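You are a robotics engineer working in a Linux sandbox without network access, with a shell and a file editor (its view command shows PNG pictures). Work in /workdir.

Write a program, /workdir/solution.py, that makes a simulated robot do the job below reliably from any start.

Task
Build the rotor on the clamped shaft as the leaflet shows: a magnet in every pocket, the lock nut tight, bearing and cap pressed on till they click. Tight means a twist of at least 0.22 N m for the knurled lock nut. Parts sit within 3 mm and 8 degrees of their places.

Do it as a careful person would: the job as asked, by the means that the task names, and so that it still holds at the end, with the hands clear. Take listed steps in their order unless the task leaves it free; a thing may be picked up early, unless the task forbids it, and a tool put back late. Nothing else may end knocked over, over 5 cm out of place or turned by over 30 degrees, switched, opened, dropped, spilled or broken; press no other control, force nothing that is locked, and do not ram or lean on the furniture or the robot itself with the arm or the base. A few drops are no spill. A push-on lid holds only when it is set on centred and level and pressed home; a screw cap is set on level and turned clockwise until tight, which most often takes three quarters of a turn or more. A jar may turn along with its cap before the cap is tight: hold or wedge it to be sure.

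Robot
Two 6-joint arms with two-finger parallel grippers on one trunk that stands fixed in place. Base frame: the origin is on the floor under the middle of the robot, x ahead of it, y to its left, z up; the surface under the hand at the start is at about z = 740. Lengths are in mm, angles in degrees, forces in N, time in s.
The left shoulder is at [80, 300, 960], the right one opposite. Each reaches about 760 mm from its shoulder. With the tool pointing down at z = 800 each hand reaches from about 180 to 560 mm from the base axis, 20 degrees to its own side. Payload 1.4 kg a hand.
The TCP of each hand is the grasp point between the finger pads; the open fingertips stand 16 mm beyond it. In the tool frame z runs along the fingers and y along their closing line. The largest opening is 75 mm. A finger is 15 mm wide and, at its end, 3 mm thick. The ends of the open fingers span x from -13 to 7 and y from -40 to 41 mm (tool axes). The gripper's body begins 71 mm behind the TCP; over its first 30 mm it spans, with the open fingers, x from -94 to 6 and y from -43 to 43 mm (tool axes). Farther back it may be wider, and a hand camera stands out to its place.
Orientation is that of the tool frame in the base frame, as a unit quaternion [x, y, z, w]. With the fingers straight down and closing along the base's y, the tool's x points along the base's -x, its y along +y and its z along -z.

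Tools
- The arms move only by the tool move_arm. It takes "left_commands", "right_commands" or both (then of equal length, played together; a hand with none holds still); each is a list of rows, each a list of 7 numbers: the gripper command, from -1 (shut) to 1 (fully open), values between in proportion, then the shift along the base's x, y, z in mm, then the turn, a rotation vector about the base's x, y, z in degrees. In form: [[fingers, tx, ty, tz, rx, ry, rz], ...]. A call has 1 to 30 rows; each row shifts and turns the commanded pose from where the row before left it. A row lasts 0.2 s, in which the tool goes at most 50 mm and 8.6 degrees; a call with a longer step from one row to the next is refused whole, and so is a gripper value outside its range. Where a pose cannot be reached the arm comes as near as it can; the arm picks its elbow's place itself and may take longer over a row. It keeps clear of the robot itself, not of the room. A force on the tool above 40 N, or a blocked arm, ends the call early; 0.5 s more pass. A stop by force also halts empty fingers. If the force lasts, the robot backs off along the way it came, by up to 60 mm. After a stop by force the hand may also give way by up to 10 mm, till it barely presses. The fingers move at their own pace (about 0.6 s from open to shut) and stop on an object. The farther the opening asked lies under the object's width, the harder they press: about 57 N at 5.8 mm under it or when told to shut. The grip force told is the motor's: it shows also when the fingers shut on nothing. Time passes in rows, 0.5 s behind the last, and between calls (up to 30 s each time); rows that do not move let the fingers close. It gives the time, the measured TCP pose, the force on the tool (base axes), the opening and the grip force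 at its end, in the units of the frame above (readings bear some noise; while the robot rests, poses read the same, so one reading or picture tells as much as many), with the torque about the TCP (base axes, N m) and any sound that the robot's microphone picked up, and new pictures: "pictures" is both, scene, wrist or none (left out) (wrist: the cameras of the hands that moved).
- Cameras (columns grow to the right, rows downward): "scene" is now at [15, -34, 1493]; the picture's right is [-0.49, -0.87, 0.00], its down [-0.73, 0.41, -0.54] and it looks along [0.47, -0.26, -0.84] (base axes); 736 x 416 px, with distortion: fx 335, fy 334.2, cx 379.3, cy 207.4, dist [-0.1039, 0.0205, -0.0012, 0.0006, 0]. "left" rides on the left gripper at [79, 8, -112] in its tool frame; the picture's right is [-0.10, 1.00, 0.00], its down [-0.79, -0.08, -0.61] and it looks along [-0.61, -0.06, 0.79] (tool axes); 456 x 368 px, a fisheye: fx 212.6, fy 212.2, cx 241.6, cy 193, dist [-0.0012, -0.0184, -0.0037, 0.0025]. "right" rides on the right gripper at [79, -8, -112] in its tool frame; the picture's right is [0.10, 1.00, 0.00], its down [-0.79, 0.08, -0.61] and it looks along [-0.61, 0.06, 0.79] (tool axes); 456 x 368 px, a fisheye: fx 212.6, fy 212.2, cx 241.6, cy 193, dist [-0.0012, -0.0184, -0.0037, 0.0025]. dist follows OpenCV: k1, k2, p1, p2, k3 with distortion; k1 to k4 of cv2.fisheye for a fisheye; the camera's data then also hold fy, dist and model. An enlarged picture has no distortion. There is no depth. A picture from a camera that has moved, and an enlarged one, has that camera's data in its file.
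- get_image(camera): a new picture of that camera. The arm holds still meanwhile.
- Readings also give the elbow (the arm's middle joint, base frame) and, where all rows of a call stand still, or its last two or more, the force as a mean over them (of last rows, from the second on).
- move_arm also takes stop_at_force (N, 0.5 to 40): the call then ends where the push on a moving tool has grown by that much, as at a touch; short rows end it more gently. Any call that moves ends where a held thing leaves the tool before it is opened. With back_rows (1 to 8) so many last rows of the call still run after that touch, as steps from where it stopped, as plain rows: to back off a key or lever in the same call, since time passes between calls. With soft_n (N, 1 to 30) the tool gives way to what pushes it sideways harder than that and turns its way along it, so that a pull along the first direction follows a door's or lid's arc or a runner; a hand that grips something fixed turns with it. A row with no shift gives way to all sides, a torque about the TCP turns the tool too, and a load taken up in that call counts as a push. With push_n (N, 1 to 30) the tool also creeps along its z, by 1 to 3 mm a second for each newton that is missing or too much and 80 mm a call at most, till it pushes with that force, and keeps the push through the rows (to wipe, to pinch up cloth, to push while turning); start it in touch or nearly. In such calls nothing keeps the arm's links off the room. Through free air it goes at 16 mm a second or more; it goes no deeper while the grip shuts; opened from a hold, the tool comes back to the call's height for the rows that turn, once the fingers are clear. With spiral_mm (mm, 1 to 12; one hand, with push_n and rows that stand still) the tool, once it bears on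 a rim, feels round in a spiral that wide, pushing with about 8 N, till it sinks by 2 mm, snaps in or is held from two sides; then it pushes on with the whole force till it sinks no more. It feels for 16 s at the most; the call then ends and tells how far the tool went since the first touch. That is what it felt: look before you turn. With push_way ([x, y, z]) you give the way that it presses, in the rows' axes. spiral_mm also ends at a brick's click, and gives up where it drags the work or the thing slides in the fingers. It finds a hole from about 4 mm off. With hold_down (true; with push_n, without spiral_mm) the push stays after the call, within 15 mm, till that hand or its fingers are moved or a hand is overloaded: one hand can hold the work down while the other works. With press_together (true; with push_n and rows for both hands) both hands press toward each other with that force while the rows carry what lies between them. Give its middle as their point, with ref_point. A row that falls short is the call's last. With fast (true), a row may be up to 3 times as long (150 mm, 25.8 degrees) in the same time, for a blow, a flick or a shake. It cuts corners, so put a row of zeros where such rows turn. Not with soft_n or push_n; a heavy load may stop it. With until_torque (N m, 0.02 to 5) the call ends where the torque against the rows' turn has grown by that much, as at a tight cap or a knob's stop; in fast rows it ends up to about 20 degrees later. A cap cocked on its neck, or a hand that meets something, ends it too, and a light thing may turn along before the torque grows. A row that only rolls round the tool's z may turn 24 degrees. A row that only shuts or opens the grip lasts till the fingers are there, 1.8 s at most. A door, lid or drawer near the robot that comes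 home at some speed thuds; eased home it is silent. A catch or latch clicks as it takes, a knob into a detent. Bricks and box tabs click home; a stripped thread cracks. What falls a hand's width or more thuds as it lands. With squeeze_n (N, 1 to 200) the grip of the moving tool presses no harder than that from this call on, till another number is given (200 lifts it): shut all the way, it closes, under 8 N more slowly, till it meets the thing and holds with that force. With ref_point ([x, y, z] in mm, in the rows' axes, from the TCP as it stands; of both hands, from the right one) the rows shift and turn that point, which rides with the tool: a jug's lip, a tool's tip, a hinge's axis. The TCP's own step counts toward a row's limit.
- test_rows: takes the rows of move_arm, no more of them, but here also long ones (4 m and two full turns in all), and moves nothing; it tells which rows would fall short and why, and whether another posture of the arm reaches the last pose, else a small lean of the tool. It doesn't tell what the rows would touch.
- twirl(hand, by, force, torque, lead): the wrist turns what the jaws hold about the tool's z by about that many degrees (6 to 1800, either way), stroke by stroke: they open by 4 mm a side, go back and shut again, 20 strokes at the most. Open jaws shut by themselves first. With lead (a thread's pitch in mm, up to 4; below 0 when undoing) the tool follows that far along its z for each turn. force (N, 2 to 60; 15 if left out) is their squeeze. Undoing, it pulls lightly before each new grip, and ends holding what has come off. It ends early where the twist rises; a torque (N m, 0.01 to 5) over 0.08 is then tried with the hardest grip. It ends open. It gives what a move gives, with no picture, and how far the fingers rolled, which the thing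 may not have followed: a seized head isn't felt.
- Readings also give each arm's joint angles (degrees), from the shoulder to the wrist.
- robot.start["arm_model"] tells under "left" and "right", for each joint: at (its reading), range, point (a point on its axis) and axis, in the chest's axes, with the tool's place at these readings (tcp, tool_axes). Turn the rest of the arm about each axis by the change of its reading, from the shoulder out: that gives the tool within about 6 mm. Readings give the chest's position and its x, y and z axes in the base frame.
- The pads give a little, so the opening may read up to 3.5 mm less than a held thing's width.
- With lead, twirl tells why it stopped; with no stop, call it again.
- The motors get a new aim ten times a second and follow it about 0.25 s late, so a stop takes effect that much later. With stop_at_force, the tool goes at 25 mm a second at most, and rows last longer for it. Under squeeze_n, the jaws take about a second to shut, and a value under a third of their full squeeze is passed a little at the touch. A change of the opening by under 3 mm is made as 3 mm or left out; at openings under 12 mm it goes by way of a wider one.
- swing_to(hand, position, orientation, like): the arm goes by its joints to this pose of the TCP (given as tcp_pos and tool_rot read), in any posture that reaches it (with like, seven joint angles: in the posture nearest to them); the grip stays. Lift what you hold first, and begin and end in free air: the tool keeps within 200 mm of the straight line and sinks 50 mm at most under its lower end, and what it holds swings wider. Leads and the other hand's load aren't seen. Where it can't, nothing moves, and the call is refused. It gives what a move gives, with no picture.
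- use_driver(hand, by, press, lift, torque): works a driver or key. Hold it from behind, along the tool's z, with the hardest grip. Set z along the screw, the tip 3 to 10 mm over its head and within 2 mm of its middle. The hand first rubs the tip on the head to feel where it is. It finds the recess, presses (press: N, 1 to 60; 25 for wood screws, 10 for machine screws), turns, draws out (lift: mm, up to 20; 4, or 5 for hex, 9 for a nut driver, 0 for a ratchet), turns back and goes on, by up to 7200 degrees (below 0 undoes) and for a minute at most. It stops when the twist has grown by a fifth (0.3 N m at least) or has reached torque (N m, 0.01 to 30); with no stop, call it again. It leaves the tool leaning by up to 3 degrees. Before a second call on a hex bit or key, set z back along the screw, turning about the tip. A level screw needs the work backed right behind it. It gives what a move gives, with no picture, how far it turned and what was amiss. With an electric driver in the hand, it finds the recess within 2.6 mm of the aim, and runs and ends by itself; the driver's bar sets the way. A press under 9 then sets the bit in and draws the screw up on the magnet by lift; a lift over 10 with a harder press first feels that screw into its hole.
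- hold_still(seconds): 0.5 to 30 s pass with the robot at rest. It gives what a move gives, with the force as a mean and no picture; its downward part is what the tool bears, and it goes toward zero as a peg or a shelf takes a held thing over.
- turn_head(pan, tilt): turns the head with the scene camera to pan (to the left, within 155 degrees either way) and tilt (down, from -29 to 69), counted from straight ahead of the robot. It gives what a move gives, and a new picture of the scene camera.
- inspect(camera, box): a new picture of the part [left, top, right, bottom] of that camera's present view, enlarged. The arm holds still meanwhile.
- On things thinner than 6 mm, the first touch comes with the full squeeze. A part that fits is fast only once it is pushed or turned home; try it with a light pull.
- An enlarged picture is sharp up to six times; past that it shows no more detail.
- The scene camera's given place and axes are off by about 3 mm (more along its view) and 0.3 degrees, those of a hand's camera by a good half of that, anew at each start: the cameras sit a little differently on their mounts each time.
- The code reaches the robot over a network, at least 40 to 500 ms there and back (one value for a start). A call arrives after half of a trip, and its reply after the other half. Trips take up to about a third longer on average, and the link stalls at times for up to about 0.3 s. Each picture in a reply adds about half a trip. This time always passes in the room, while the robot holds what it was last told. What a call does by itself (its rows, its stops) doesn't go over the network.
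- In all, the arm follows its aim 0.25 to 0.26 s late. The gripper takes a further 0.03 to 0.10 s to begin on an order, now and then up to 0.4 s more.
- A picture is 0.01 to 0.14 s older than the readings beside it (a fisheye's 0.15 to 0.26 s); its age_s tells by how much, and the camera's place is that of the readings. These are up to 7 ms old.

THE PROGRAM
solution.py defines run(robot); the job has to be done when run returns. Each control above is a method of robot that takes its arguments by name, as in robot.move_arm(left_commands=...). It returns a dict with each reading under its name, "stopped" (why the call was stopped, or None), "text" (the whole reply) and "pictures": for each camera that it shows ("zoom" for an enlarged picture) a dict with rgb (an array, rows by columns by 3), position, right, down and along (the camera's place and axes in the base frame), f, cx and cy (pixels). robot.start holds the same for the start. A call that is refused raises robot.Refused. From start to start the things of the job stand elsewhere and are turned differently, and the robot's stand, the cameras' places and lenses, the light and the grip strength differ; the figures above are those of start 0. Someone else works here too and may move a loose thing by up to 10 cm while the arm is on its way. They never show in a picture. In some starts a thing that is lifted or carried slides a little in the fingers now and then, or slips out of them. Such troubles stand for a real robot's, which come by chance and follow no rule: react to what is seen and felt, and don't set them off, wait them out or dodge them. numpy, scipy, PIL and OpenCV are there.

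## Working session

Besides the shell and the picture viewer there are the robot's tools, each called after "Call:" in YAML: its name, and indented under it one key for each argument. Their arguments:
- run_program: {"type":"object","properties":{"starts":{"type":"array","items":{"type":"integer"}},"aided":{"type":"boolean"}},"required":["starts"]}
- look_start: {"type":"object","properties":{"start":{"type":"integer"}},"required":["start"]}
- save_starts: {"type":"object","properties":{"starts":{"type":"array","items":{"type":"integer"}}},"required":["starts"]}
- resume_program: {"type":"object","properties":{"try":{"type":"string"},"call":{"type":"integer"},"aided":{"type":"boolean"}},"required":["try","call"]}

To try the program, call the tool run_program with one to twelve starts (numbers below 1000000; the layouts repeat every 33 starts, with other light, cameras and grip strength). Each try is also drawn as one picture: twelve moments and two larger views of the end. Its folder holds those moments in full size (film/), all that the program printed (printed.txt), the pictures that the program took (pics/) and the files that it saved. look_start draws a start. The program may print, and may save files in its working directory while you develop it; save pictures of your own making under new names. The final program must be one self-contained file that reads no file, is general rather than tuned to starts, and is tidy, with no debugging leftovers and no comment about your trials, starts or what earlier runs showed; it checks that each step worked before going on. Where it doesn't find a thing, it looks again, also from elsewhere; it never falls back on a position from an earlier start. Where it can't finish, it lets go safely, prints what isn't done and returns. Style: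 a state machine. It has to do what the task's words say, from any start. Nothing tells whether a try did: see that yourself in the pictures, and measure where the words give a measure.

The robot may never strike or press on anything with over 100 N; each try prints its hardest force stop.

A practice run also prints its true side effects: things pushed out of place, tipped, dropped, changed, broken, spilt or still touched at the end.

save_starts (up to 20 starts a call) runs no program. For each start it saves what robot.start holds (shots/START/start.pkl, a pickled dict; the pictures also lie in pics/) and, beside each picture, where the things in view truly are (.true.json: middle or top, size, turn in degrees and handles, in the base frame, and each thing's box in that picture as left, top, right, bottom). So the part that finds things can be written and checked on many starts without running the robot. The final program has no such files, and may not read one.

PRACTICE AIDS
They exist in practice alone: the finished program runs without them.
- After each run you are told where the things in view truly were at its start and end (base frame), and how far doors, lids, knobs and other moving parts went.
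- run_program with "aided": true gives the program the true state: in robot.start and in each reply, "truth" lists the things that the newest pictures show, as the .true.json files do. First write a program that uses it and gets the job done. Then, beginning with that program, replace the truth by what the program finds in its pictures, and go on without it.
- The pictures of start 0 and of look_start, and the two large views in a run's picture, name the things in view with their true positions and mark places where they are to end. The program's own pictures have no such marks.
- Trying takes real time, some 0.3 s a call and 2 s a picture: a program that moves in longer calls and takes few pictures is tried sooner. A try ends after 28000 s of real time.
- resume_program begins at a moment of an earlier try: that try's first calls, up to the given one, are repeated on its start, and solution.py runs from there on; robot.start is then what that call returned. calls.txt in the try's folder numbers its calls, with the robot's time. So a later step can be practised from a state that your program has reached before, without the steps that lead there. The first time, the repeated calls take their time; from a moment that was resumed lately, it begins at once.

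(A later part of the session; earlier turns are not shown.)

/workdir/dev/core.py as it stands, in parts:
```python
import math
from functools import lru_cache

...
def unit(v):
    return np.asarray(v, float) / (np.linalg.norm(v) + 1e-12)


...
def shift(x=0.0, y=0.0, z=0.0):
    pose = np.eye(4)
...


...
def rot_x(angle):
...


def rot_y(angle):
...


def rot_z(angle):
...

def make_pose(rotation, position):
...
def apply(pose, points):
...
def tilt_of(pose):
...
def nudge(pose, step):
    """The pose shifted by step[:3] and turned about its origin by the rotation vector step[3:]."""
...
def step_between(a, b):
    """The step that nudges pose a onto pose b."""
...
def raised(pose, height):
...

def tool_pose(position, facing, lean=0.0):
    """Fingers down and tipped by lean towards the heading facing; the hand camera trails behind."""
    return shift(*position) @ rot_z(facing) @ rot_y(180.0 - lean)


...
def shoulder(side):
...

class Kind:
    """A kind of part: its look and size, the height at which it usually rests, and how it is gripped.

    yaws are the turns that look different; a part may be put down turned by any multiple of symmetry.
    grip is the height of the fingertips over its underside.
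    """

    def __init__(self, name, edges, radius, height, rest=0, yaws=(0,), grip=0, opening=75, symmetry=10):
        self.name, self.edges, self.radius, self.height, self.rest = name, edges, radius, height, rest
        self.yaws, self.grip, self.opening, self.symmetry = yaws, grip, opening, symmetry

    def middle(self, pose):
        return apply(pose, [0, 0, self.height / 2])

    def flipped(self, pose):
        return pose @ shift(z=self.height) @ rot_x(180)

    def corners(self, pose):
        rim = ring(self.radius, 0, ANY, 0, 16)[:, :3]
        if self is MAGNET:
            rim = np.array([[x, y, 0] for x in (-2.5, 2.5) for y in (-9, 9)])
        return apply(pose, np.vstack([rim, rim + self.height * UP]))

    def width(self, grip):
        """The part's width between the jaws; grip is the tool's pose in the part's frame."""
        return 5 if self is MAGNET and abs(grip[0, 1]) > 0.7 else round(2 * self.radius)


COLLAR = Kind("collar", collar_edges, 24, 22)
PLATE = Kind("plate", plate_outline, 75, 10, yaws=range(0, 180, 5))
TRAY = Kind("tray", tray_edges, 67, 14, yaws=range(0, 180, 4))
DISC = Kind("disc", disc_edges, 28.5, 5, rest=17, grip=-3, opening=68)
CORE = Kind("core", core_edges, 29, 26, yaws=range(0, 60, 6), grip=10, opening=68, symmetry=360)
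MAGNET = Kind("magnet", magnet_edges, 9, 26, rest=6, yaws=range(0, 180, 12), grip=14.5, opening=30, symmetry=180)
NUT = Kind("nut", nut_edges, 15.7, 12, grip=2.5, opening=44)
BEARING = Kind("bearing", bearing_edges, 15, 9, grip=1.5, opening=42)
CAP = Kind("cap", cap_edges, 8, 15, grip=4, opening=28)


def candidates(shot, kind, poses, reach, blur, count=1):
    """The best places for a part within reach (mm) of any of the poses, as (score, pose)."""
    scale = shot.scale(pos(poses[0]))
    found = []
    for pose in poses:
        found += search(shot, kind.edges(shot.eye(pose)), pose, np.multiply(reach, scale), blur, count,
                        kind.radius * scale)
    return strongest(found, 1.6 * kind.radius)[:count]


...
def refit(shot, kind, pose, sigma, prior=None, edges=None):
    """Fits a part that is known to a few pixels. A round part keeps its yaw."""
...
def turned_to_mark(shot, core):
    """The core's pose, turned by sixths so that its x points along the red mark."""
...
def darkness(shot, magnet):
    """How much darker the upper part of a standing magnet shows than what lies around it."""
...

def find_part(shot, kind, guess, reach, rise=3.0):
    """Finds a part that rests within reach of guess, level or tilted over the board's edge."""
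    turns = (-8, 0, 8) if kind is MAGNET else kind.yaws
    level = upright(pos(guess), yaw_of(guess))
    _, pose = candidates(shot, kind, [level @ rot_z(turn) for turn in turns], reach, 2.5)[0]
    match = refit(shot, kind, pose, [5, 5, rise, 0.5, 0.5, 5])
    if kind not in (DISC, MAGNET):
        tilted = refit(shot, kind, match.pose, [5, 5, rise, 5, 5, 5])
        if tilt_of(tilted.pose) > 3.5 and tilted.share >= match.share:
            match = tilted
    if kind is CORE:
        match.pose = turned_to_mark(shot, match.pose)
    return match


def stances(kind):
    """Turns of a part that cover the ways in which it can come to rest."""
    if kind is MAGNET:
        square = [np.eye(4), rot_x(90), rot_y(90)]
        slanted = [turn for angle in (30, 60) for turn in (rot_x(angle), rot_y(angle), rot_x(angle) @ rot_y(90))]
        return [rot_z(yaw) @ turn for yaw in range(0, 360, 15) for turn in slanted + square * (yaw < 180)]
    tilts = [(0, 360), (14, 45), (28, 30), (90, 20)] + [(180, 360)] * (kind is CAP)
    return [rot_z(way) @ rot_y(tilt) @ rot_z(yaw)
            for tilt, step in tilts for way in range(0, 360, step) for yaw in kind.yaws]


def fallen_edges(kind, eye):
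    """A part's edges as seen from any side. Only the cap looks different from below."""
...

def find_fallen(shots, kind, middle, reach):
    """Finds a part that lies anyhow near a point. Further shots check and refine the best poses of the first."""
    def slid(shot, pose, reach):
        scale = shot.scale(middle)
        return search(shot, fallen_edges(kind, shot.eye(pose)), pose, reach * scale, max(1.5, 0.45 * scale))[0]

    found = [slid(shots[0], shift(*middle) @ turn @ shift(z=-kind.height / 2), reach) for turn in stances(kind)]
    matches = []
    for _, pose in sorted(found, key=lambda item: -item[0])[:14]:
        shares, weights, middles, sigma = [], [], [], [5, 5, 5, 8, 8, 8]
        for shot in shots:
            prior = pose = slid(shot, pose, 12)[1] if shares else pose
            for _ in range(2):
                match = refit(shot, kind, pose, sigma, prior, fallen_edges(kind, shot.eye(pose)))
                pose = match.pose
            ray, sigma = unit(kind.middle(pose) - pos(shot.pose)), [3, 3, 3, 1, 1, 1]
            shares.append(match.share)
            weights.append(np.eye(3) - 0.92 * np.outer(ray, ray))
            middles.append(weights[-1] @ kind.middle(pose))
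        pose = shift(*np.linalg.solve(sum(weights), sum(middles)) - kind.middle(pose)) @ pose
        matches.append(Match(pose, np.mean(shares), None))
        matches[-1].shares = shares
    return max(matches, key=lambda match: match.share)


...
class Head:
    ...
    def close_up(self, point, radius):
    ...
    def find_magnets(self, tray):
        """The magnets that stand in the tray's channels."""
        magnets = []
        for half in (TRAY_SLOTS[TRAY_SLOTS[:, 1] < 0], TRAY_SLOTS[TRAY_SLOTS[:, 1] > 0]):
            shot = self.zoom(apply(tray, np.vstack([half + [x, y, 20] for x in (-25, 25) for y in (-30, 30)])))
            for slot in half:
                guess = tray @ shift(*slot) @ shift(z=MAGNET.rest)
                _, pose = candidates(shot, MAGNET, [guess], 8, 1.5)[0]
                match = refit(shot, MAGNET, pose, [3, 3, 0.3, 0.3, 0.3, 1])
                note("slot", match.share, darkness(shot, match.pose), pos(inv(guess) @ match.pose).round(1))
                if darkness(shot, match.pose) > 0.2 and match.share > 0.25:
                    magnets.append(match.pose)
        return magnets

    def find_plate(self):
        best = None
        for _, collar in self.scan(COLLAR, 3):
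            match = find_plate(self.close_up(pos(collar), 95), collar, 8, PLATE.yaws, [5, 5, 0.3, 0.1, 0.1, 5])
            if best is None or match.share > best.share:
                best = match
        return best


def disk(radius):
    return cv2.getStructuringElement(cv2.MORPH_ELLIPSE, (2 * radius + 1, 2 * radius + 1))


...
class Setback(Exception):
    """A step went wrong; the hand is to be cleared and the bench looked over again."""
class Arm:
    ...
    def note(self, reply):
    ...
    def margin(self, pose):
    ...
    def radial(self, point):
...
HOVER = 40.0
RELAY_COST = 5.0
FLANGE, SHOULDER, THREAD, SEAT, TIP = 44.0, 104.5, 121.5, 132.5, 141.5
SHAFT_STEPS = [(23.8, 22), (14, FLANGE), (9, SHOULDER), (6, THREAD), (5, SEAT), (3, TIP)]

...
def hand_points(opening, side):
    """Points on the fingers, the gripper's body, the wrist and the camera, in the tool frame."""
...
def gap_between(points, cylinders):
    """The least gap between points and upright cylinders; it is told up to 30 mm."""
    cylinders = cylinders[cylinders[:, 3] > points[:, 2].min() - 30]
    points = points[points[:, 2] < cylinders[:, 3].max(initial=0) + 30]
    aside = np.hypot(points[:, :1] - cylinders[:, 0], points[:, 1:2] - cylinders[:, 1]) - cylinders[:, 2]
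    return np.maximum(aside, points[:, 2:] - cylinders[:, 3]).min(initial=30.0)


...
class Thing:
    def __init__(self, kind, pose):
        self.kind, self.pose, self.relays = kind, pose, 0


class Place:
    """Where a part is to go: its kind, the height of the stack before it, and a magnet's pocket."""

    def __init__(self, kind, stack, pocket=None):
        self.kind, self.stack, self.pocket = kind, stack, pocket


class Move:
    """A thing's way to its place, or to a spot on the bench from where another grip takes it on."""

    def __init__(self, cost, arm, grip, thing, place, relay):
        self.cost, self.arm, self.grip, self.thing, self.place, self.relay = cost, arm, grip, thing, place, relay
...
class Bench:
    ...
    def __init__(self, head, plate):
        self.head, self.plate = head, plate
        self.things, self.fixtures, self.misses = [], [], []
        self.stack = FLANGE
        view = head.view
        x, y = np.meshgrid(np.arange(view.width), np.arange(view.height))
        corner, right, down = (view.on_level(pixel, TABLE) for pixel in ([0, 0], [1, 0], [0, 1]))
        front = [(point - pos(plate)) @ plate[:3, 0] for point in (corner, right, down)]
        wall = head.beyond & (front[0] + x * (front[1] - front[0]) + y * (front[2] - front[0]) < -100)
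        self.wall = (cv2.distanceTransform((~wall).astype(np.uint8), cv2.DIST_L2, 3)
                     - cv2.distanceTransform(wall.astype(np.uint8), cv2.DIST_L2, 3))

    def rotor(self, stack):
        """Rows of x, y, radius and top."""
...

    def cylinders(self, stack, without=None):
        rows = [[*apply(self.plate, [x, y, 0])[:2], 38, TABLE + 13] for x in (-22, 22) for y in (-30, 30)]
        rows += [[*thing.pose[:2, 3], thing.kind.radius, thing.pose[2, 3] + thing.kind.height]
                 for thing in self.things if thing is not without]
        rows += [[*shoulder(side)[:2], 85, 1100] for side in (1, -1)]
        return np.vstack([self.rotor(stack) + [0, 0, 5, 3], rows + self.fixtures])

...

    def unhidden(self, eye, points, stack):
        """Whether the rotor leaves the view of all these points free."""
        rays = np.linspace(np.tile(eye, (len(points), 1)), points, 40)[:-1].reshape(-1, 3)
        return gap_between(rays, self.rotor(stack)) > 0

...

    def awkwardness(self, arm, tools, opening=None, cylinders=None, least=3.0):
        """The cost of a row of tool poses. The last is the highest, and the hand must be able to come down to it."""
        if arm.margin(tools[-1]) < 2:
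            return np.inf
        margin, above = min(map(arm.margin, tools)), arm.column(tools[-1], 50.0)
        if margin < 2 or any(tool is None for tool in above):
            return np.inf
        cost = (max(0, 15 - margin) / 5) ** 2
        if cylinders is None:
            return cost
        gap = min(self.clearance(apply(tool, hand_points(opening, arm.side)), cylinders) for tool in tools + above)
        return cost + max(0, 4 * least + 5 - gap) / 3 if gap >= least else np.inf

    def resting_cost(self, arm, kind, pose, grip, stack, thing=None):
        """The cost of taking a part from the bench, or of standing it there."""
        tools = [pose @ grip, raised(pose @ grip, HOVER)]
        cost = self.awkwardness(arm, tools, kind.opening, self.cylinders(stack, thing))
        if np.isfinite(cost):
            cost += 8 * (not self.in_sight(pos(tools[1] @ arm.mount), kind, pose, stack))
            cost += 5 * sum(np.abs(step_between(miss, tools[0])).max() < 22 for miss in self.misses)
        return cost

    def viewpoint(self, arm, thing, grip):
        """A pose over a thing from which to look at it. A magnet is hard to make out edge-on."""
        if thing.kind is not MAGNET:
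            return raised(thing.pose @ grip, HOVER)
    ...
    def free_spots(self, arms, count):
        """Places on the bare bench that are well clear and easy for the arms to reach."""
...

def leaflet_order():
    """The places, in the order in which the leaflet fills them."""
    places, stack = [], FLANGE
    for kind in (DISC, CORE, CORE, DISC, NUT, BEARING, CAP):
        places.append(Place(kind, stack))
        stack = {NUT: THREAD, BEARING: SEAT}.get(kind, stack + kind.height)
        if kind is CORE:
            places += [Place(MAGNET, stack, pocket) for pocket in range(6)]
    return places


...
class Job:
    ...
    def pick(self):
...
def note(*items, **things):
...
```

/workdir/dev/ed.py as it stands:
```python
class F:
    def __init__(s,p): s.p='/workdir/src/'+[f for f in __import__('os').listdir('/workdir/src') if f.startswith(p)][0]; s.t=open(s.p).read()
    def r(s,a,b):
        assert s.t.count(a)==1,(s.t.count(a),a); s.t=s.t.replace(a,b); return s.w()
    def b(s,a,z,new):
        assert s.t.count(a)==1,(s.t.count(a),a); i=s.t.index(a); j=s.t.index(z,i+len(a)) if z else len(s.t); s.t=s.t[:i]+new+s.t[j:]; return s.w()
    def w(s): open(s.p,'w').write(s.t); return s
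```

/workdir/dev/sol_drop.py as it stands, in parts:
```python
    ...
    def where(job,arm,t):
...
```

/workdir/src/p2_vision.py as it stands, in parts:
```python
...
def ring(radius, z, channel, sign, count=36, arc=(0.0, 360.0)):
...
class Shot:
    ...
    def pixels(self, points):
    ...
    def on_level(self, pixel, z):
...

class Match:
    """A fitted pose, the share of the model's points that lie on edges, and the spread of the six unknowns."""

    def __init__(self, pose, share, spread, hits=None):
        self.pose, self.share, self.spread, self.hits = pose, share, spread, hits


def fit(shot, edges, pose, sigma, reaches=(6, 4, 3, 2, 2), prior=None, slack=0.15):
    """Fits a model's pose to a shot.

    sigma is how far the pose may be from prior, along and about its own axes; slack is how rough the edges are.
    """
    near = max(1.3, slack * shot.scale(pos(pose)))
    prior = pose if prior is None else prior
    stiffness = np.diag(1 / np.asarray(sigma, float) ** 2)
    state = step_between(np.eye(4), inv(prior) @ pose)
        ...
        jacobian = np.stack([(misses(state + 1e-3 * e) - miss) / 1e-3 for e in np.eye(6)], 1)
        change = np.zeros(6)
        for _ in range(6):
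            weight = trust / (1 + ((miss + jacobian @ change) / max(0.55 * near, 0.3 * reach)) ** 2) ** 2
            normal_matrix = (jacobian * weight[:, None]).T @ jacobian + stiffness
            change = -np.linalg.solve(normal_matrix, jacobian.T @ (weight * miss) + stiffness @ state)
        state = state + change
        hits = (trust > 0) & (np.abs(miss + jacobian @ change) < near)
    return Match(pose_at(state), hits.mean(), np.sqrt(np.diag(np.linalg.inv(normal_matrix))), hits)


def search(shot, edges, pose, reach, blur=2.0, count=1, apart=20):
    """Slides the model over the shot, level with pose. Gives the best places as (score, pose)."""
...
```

View /tmp/m.png

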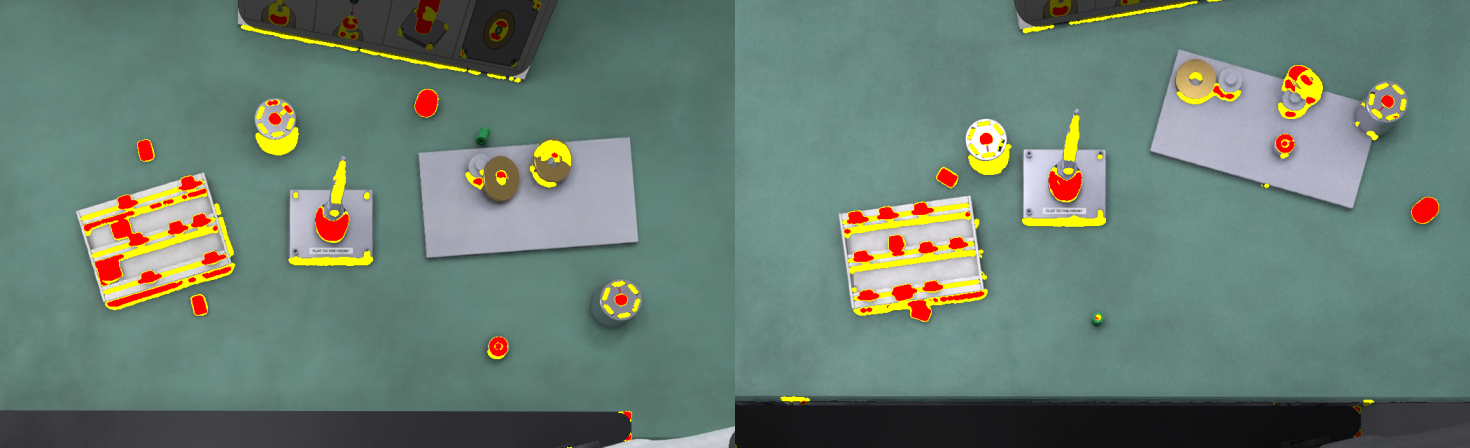

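```bash
cd /workdir/dev; python3 - <<'E'
from ed import F
f=F('p3')
f.b('class Kind:','def candidates','''class Kind:
    """A kind of part: its look and size, the height at which it usually rests, and how it is gripped.

    yaws are the turns that look different; a part may be put down turned by any multiple of symmetry.
    grip is the height of the fingertips over its underside. tint is a channel, and the sign of its change off the part.
    """

    def __init__(self, name, edges, radius, height, rest=0, yaws=(0,), grip=0, opening=75, symmetry=10, tint=(PALE, 1)):
        self.name, self.edges, self.radius, self.height, self.rest = name, edges, radius, height, rest
        self.yaws, self.grip, self.opening, self.symmetry, self.tint = yaws, grip, opening, symmetry, tint

    def middle(self, pose):
        return apply(pose, [0, 0, self.height / 2])

    def flipped(self, pose):
        return pose @ shift(z=self.height) @ rot_x(180)

    def corners(self, pose):
        rim = ring(self.radius, 0, ANY, 0, 16)[:, :3]
        if self is MAGNET:
            rim = np.array([[x, y, 0] for x in (-2.5, 2.5) for y in (-9, 9)])
        return apply(pose, np.vstack([rim, rim + self.height * UP]))

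    def grounded(self, pose):
        return raised(pose, TABLE - self.corners(pose)[:, 2].min())

    def squared(self, pose, within):
        """The pose, set level if it is within so many degrees of that, and top up if both ends are alike."""
        if pose[2, 2] < 0 and self is not CAP:
            pose = self.flipped(pose)
        axes = pose[:3, :3].T if self is MAGNET else pose[:3, 2:3].T
        axis = max([*axes, *-axes], key=lambda axis: axis[2])
        angle = np.degrees(np.arccos(min(axis[2], 1.0)))
        return turned(pose, self.middle(pose), angle * unit(np.cross(axis, UP))) if angle < within else pose

    def width(self, grip):
        """The part's width between the jaws; grip is the tool's pose in the part's frame."""
        return (5, 18, 26)[np.abs(grip[:3, 1]).argmax()] if self is MAGNET else round(2 * self.radius)


COLLAR = Kind("collar", collar_edges, 24, 22)
PLATE = Kind("plate", plate_outline, 75, 10, yaws=range(0, 180, 5))
TRAY = Kind("tray", tray_edges, 67, 14, yaws=range(0, 180, 4))
DISC = Kind("disc", disc_edges, 28.5, 5, rest=17, grip=-3, opening=68, tint=(YELLOW, -1))
CORE = Kind("core", core_edges, 29, 26, yaws=range(0, 60, 6), grip=10, opening=68, symmetry=360)
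MAGNET = Kind("magnet", magnet_edges, 9, 26, rest=6, yaws=range(0, 180, 12), grip=14.5, opening=30, symmetry=180)
NUT = Kind("nut", nut_edges, 15.7, 12, grip=2.5, opening=44)
BEARING = Kind("bearing", bearing_edges, 15, 9, grip=1.5, opening=42)
CAP = Kind("cap", cap_edges, 8, 15, grip=4, opening=28, tint=(GREEN, -1))


''')
f.b('def find_part(','def stances','''def find_part(shot, kind, guess, reach, rise=3.0):
    """Finds a part that rests within reach of guess, level or tilted over an edge."""
    def near(pose):
        turns = (-8, 0, 8) if kind is MAGNET else kind.yaws
        return candidates(shot, kind, [pose @ rot_z(turn) for turn in turns], reach, 2.5)[0][1]

    match = refit(shot, kind, near(kind.squared(guess, 45)), [5, 5, rise, 0.5, 0.5, 5])
    starts = [near(guess)] if tilt_of(guess) > 3.5 else []
    if kind not in (DISC, MAGNET):
        starts.append(match.pose)
        if match.share < 0.8:
            starts += [near(match.pose @ rot_z(way) @ rot_y(11) @ rot_z(-way)) for way in range(0, 360, 60)]
    for start in starts:
        tilted = refit(shot, kind, refit(shot, kind, start, [5, 5, rise, 4, 4, 5]).pose, [2, 2, rise / 3, 2, 2, 2])
        if tilt_of(tilted.pose) > 3.5 and tilted.share >= match.share:
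            match = tilted
    if kind is CORE:
        match.pose = turned_to_mark(shot, match.pose)
    return match


''')
f.b('def find_fallen(',None,'''def slide_fallen(shot, kind, pose, reach):
    scale = shot.scale(pos(pose))
    return search(shot, fallen_edges(kind, shot.eye(pose)), pose, reach * scale, max(1.5, 0.45 * scale))[0]


def refit_fallen(shot, kind, prior, sigma):
    pose = prior
    for _ in range(2):
        match = refit(shot, kind, pose, sigma, prior, fallen_edges(kind, shot.eye(pose)))
        pose = match.pose
    return match


def find_fallen(shots, kind, middle, reach):
    """Matches for a part that lies anyhow near a point. Further shots check and refine the poses of the first."""
    found = [slide_fallen(shots[0], kind, shift(*middle) @ turn @ shift(z=-kind.height / 2), reach)
             for turn in stances(kind)]
    matches = []
    for _, pose in sorted(found, key=lambda item: -item[0])[:14]:
        shares, weights, middles = [], [], []
        for shot in shots:
            if shares:
                match = refit_fallen(shot, kind, slide_fallen(shot, kind, pose, 12)[1], [3, 3, 3, 1, 1, 1])
            else:
                match = refit_fallen(shot, kind, pose, [5, 5, 5, 8, 8, 8])
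            pose = match.pose
            ray = unit(kind.middle(pose) - pos(shot.pose))
            shares.append(match.share)
            weights.append(np.eye(3) - 0.92 * np.outer(ray, ray))
            middles.append(weights[-1] @ kind.middle(pose))
        pose = shift(*np.linalg.solve(sum(weights), sum(middles)) - kind.middle(pose)) @ pose
        matches.append(Match(pose, np.mean(shares)))
    return matches


def disk(radius):
    return cv2.getStructuringElement(cv2.MORPH_ELLIPSE, (2 * radius + 1, 2 * radius + 1))


def patches(shot, kind, hulls, ignored=False):
    """Points on the bench where a shot shows a patch of a part's tint that none of the hulls explains."""
    level = TABLE + 8
    shrink = 1 / shot.scale(shot.on_level([shot.width / 2, shot.height / 2], level))
    tone = cv2.resize(shot.channels[..., kind.tint[0]] * kind.tint[1], None, fx=shrink, fy=shrink,
                      interpolation=cv2.INTER_AREA)
    wide, narrow = (cv2.morphologyEx(cv2.GaussianBlur(tone, (0, 0), 1.0), cv2.MORPH_CLOSE, disk(radius))
                    for radius in (int(kind.radius) + 10, 3))
    strength = np.where(ignored, np.float32(0), wide - narrow)
    for hull in hulls:
        cv2.fillConvexPoly(strength, cv2.convexHull(np.int32(shot.pixels(hull) * shrink)), 0)
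    strength = cv2.GaussianBlur(cv2.erode(strength, disk(3)), (0, 0), 3.0)
    points = []
    while len(points) < 4 and strength.max() > 0.15:
        y, x = np.unravel_index(strength.argmax(), strength.shape)
        points.append(shot.on_level([x / shrink, y / shrink], level))
        cv2.circle(strength, (int(x), int(y)), int(kind.radius) + 12, 0, -1)
    return points


''')
F('p2').b('class Match:','def fit(','''class Match:
    """A fitted pose, the share of the model's points that lie on edges, and which these are."""

    def __init__(self, pose, share, hits=None):
        self.pose, self.share, self.hits = pose, share, hits


''').r('hits.mean(), np.sqrt(np.diag(np.linalg.inv(normal_matrix))), hits)','hits.mean(), hits)')
F('p1').r('def tool_pose(','''def turned(pose, point, turn):
    """The pose, turned about a point by a rotation vector."""
    return shift(*point) @ nudge(np.eye(4), np.r_[0, 0, 0, turn]) @ shift(*-point) @ pose


def tool_pose(''')
f=F('p4')
f.b('def disk(radius):',None,'')
f.t=f.t.rstrip()+'\n\n\n'; f.w()
f.r('''                note("slot", match.share, darkness(shot, match.pose), pos(inv(guess) @ match.pose).round(1))
''','')
f.r('''    def find_plate(self):''','''    def still_sees(self, kind, pose):
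        shot = self.close_up(kind.middle(pose), kind.radius + 25)
        match = refit_fallen(shot, kind, slide_fallen(shot, kind, pose, 8)[1], [3, 3, 3, 2, 2, 2])
        note("still", kind.name, match.share, inv(pose) @ match.pose)
        return match.share > 0.5

    def find_plate(self):''')

f=F('p6')
f.r('''    """The least gap between points and upright cylinders; it is told up to 30 mm."""
    cylinders = cylinders[cylinders[:, 3] > points[:, 2].min() - 30]
    points = points[points[:, 2] < cylinders[:, 3].max(initial=0) + 30]
''','''    """The least gap between points and upright cylinders; it is told up to 20 mm."""
    low, high = points.min(0) - 20, points.max(0) + 20
    near = (np.maximum(low[:2] - cylinders[:, :2], cylinders[:, :2] - high[:2]).max(1) < cylinders[:, 2])
    cylinders = cylinders[near & (cylinders[:, 3] > low[2])]
    points = points[points[:, 2] < cylinders[:, 3].max(initial=0) + 20]
''').r('min(initial=30.0)','min(initial=20.0)')
f.r('''        self.kind, self.pose, self.relays = kind, pose, 0
''','''        self.kind, self.pose, self.relays = kind, pose, 0

    @property
    def middle(self):
        return self.kind.middle(self.pose)

    @property
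    def fallen(self):
        return tilt_of(self.pose) > (12 if self.kind is MAGNET else 35)

    def cylinder(self):
        corners = self.kind.corners(self.pose)
        return [*self.middle[:2], np.hypot(*(corners - self.middle)[:, :2].T).max(), corners[:, 2].max()]
''')
f.r('''        self.things, self.fixtures, self.misses = [], [], []''','''        self.things, self.pegs, self.tray, self.misses = [], [], [], []''')
f.b('    def cylinders(self, stack','    def unhidden','''    def set_tray(self, pose):
        rows = [(x, y, 30, 6) for x in (-30, 30) for y in range(-63, 64, 42)]
        rows += [(x, y, radius, 14) for x, radius in ((-57, 10), (0, 8), (57, 10)) for y in range(-84, 85, 7)]
        rows += [(x, y, 3, 14) for x in range(-48, 49, 4) for y in (-91, 91)]
        self.tray = [[*apply(pose, [x, y, 0])[:2], radius, TABLE + top] for x, y, radius, top in rows]

    def cylinders(self, stack, without=None, berth=5.0):
        rows = [[*apply(self.plate, [x, y, 0])[:2], 22, TABLE + 12]
                for x in range(-32, 33, 32) for y in range(-42, 43, 28)]
        rows += [thing.cylinder() for thing in self.things if thing is not without]
        rows += [[*shoulder(side)[:2], 85, 1100] for side in (1, -1)]
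        return np.vstack([self.rotor(stack) + [0, 0, berth, 0.6 * berth], rows + self.pegs + self.tray])

    def hulls(self):
        """Points round each known thing and each step of the rotor."""
        hulls = [thing.kind.corners(thing.pose) for thing in self.things]
        for (x, y, radius, top), low in zip(self.rotor(self.stack), [10, 22, FLANGE, SHOULDER, THREAD, SEAT, FLANGE]):
            hulls.append(np.vstack([ring(radius, z, ANY, 0)[:, :3] + [x, y, 0] for z in (TABLE + low, top)]))
        return [np.vstack([hull + 3 * way for way in (*np.eye(3), *-np.eye(3))]) for hull in hulls]

    def clearance(self, tool, hand, cylinders, floor):
        """The least gap of the hand's points. The fingertips may touch what is no higher than floor."""
        view, points, tips = self.head.view, apply(tool, hand), hand[:, 2] > 5
        at = view.pixels(np.c_[points[:, :2], np.full(len(points), TABLE)]).astype(int)
        wall = self.wall[np.clip(at[:, 1], 0, view.height - 1), np.clip(at[:, 0], 0, view.width - 1)]
        trunk = np.maximum(points[:, 0] - 150, points[:, 2] - 900)
        return min(gap_between(points[tips], cylinders[cylinders[:, 3] > floor]), gap_between(points[~tips], cylinders),
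                   (wall + 0.15 * (points[:, 2] - TABLE)).min(), trunk.min(), points[~tips, 2].min() - TABLE + 1)

''')
f.r('cylinders=None, least=3.0):','cylinders=None, least=3.0, floor=TABLE):')
f.r('self.clearance(apply(tool, hand_points(opening, arm.side)), cylinders) for tool','self.clearance(tool, hand_points(opening, arm.side), cylinders, floor) for tool')
f.r('''            cost += 5 * sum(np.abs(step_between(miss, tools[0])).max() < 22 for miss in self.misses)
        return cost

    def viewpoint(self, arm, thing, grip):
        """A pose over a thing from which to look at it. A magnet is hard to make out edge-on."""
''','''            tips = apply(tools[0], [[x, way * kind.opening / 2, 16] for x in (-5, 6.5) for way in (1, -1)])
            cost += max(0.0, kind.corners(pose)[:, 2].min() - tips[:, 2].min() - 4) + self.distrust(tools[0])
        return cost

    def distrust(self, tool):
        """The added cost of a grip like one that has failed."""
        return 6 * sum(np.abs(step_between(miss, tool)).max() < 18 for miss in self.misses)

    def lookouts(self, arms, point, distances=(100, 140, 180)):
        """An arm, and two poses from which its camera sees a point from different sides; or None."""
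        pairs, cylinders = [], self.cylinders(self.stack)
        for arm in arms:
            views = []
            for turn in range(-100, 101, 20):
                for distance, lean in itertools.product(distances, (10, 25, 40)):
                    view = tool_pose(point, arm.radial(point) + turn, lean) @ shift(z=-distance)
                    cost, eye = self.awkwardness(arm, [view], 75, cylinders, 8.0), pos(view @ arm.mount)
                    if np.isfinite(cost):
                        hidden = sum(not self.unhidden(eye, [point + aside], self.stack)
                                     for aside in ring(9, 4, ANY, 0, 4)[:, :3])
                        views.append((cost / 2 + distance / 40 + lean / 20 + 3 * hidden, unit(eye - point), view))
            for (cost, ray, view), (more, other_ray, other) in itertools.combinations(views, 2):
                apart = np.degrees(np.arccos(min(ray @ other_ray, 1.0)))
                pairs.append((cost + more + max(0.0, 42 - apart) / 3, arm, [view, other]))
        return min(pairs, key=lambda pair: pair[0])[1:] if pairs else None

    def viewpoint(self, arm, thing, grip):
        """A pose over a thing from which to look at it. A magnet is hard to make out edge-on."""
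        if thing.fallen:
            lookouts = self.lookouts([arm], thing.middle)
            if lookouts is None:
                raise Setback("the %s cannot be looked at" % thing.kind.name)
            return lookouts[1][0]
''')
f.r('def leaflet_order():','''class Rescue:
    """Plans for a fallen part. It is gripped across a level line, turned about that line and set down again.

    Where no such turn brings it upright, it is first laid down where one does.
    """

    def __init__(self, bench, arms, thing):
        self.bench, self.arms, self.thing, self.kind = bench, arms, thing, thing.kind
        self.cylinders = bench.cylinders(bench.stack, thing, 1.0)
        self.spots = [spot for some in (arms, arms[:1], arms[1:]) for spot in bench.free_spots(some, 3)]
        self.onward = {}

    def grips(self, pose):
        """Rows of (cost, grip); those of a row differ only in depth, the deepest first."""
        kind, lowest = self.kind, self.kind.corners(pose)[:, 2].min()
        if kind is MAGNET:
            lines = [(pose[:3, k], pose[:3, 2] * along * (k < 2)) for k in range(3) for along in (0, 6, -6)[:3 - k // 2 * 2]]
        elif abs(pose[2, 2]) > 0.9:
            lines = [(rot_z(way)[:3, 0], 0) for way in range(0, 180, 30)]
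        else:
            lines = [(unit(np.cross(pose[:3, 2], UP)), 0)]
        for (axis, aside), way, lean in itertools.product(lines, (1, -1), (-35, -25, -10, 5, 20, 35, 45, 50)):
            point = kind.middle(pose) + aside
            if abs(axis[2]) < 0.6:
                frame = make_pose(level_frame(way * axis, UP), point)
                tool = tool_pose([0, 0, 0], 0, lean) @ shift(-np.clip(lean / 4, -5, 6.5), 0, -16.5)
                cost = 15 * abs(axis[2]) + ((lean - 10) / 30) ** 2 + np.linalg.norm(aside) / 6
                deepest = min(8.0, point[2] - lowest)
                yield [(cost + max(0.0, 2.5 - depth) * 2 + (deepest - depth) / 3, inv(pose) @ frame @ raised(tool, -depth))
                       for depth in np.arange(deepest, 0.4, -1.5)]

    def picks(self, pose, righting=False):
        """The grips that an arm can take, as (cost, arm, grip)."""
        picks, floor = [], self.kind.corners(pose)[:, 2].min() + 4
        for row in filter(None, self.grips(pose)):
            if righting and not any(stands for stands, _ in self.rests(row[0][1])):
                continue
            for arm, opening in ((arm, self.kind.width(row[0][1]) + RESCUE_PLAY) for arm in self.arms):
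                if arm.margin(pose @ row[0][1]) > 2:
                    picks.append(min(((cost + self.bench.distrust(pose @ grip) + 2 * self.bench.awkwardness(
                        arm, [pose @ grip, raised(pose @ grip, HOVER)], opening, self.cylinders, 0.5, floor), arm, grip)
                                      for cost, grip in row), key=lambda pick: pick[0]))
        return [pick for pick in picks if np.isfinite(pick[0])]

    def rests(self, grip):
        """How the part can be set down with a grip: whether it then stands, and its turn.

        A round part may be let go aslant, as it drops onto its face.
        """
        kind, across, rests = self.kind, grip[:3, 1], []
        axes = np.eye(3) if kind is MAGNET else [UP] + [unit(np.cross(UP, across))] * (kind is CAP)
        for up in [*axes, *np.negative(axes)]:
            if abs(up @ across) < 0.3 and not (kind is CAP and up[2] < -0.9):
                turn, stands = make_pose(level_frame(across, up).T, np.zeros(3)), abs(up[2]) > 0.9
                lean = np.degrees(np.arctan2(-up @ grip[:3, 0], -up @ grip[:3, 2]))
                slant = np.clip(lean - np.clip(lean, -20, 30), -25, 25) * (stands and kind is not MAGNET)
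                if -43 < lean - slant < 56:
                    rests.append((stands, rot_y(slant) @ turn))
        return rests

    def rest_for(self, arm, grip):
        """The best pose on the bench for the part that is held with this grip, as (cost, pose)."""
        kind, options = self.kind, [(np.inf, None)]
        for (stands, turn), spot, yaw in itertools.product(self.rests(grip), self.spots, range(0, 360, 20)):
            pose = kind.grounded(spot @ rot_z(yaw) @ turn @ shift(z=-kind.height / 2))
            cost = self.bench.awkwardness(arm, [pose @ grip, raised(pose @ grip, HOVER)], kind.opening, self.cylinders)
            if np.isfinite(cost) and not stands:
                key = (*pos(spot), *np.round(pose[:3, 2] * (1 if kind is CAP else np.sign(pose[0, 2])), 1),
                       round(abs(pose[2, 0])) * (kind is MAGNET))
                if key not in self.onward:
                    self.onward[key] = min([pick[0] for pick in self.picks(pose, True)], default=np.inf)
                cost += RELAY_COST + self.onward[key]
            options.append((cost, pose))
        return min(options, key=lambda option: option[0])

    def move(self):
        best = Move(np.inf, None, None, self.thing, None, True)
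        picks = [(cost + 2 * RELAY_COST * (not any(stands for stands, _ in self.rests(grip))), cost, arm, grip)
                 for cost, arm, grip in self.picks(self.thing.pose)]
        for least, cost, arm, grip in sorted(picks, key=lambda pick: pick[0])[:16]:
            if least < best.cost:
                cost += self.rest_for(arm, grip)[0]
                best = min(best, Move(cost, arm, grip, self.thing, None, True), key=lambda move: move.cost)
        return best


def leaflet_order():''')
f.r('RELAY_COST = 5.0\n','RELAY_COST = 5.0\nRESCUE_PLAY = 9\n')
F('p1').r('import math\n','import itertools\nimport math\n').r('def tool_pose(','''def level_frame(across, up):
    """The rotation that has its y along across and its z as near to up as can be."""
    ahead = unit(np.cross(across, up))
    return np.c_[ahead, across, np.cross(ahead, across)]


def tool_pose(''')
E
```

```text
(no output)
```

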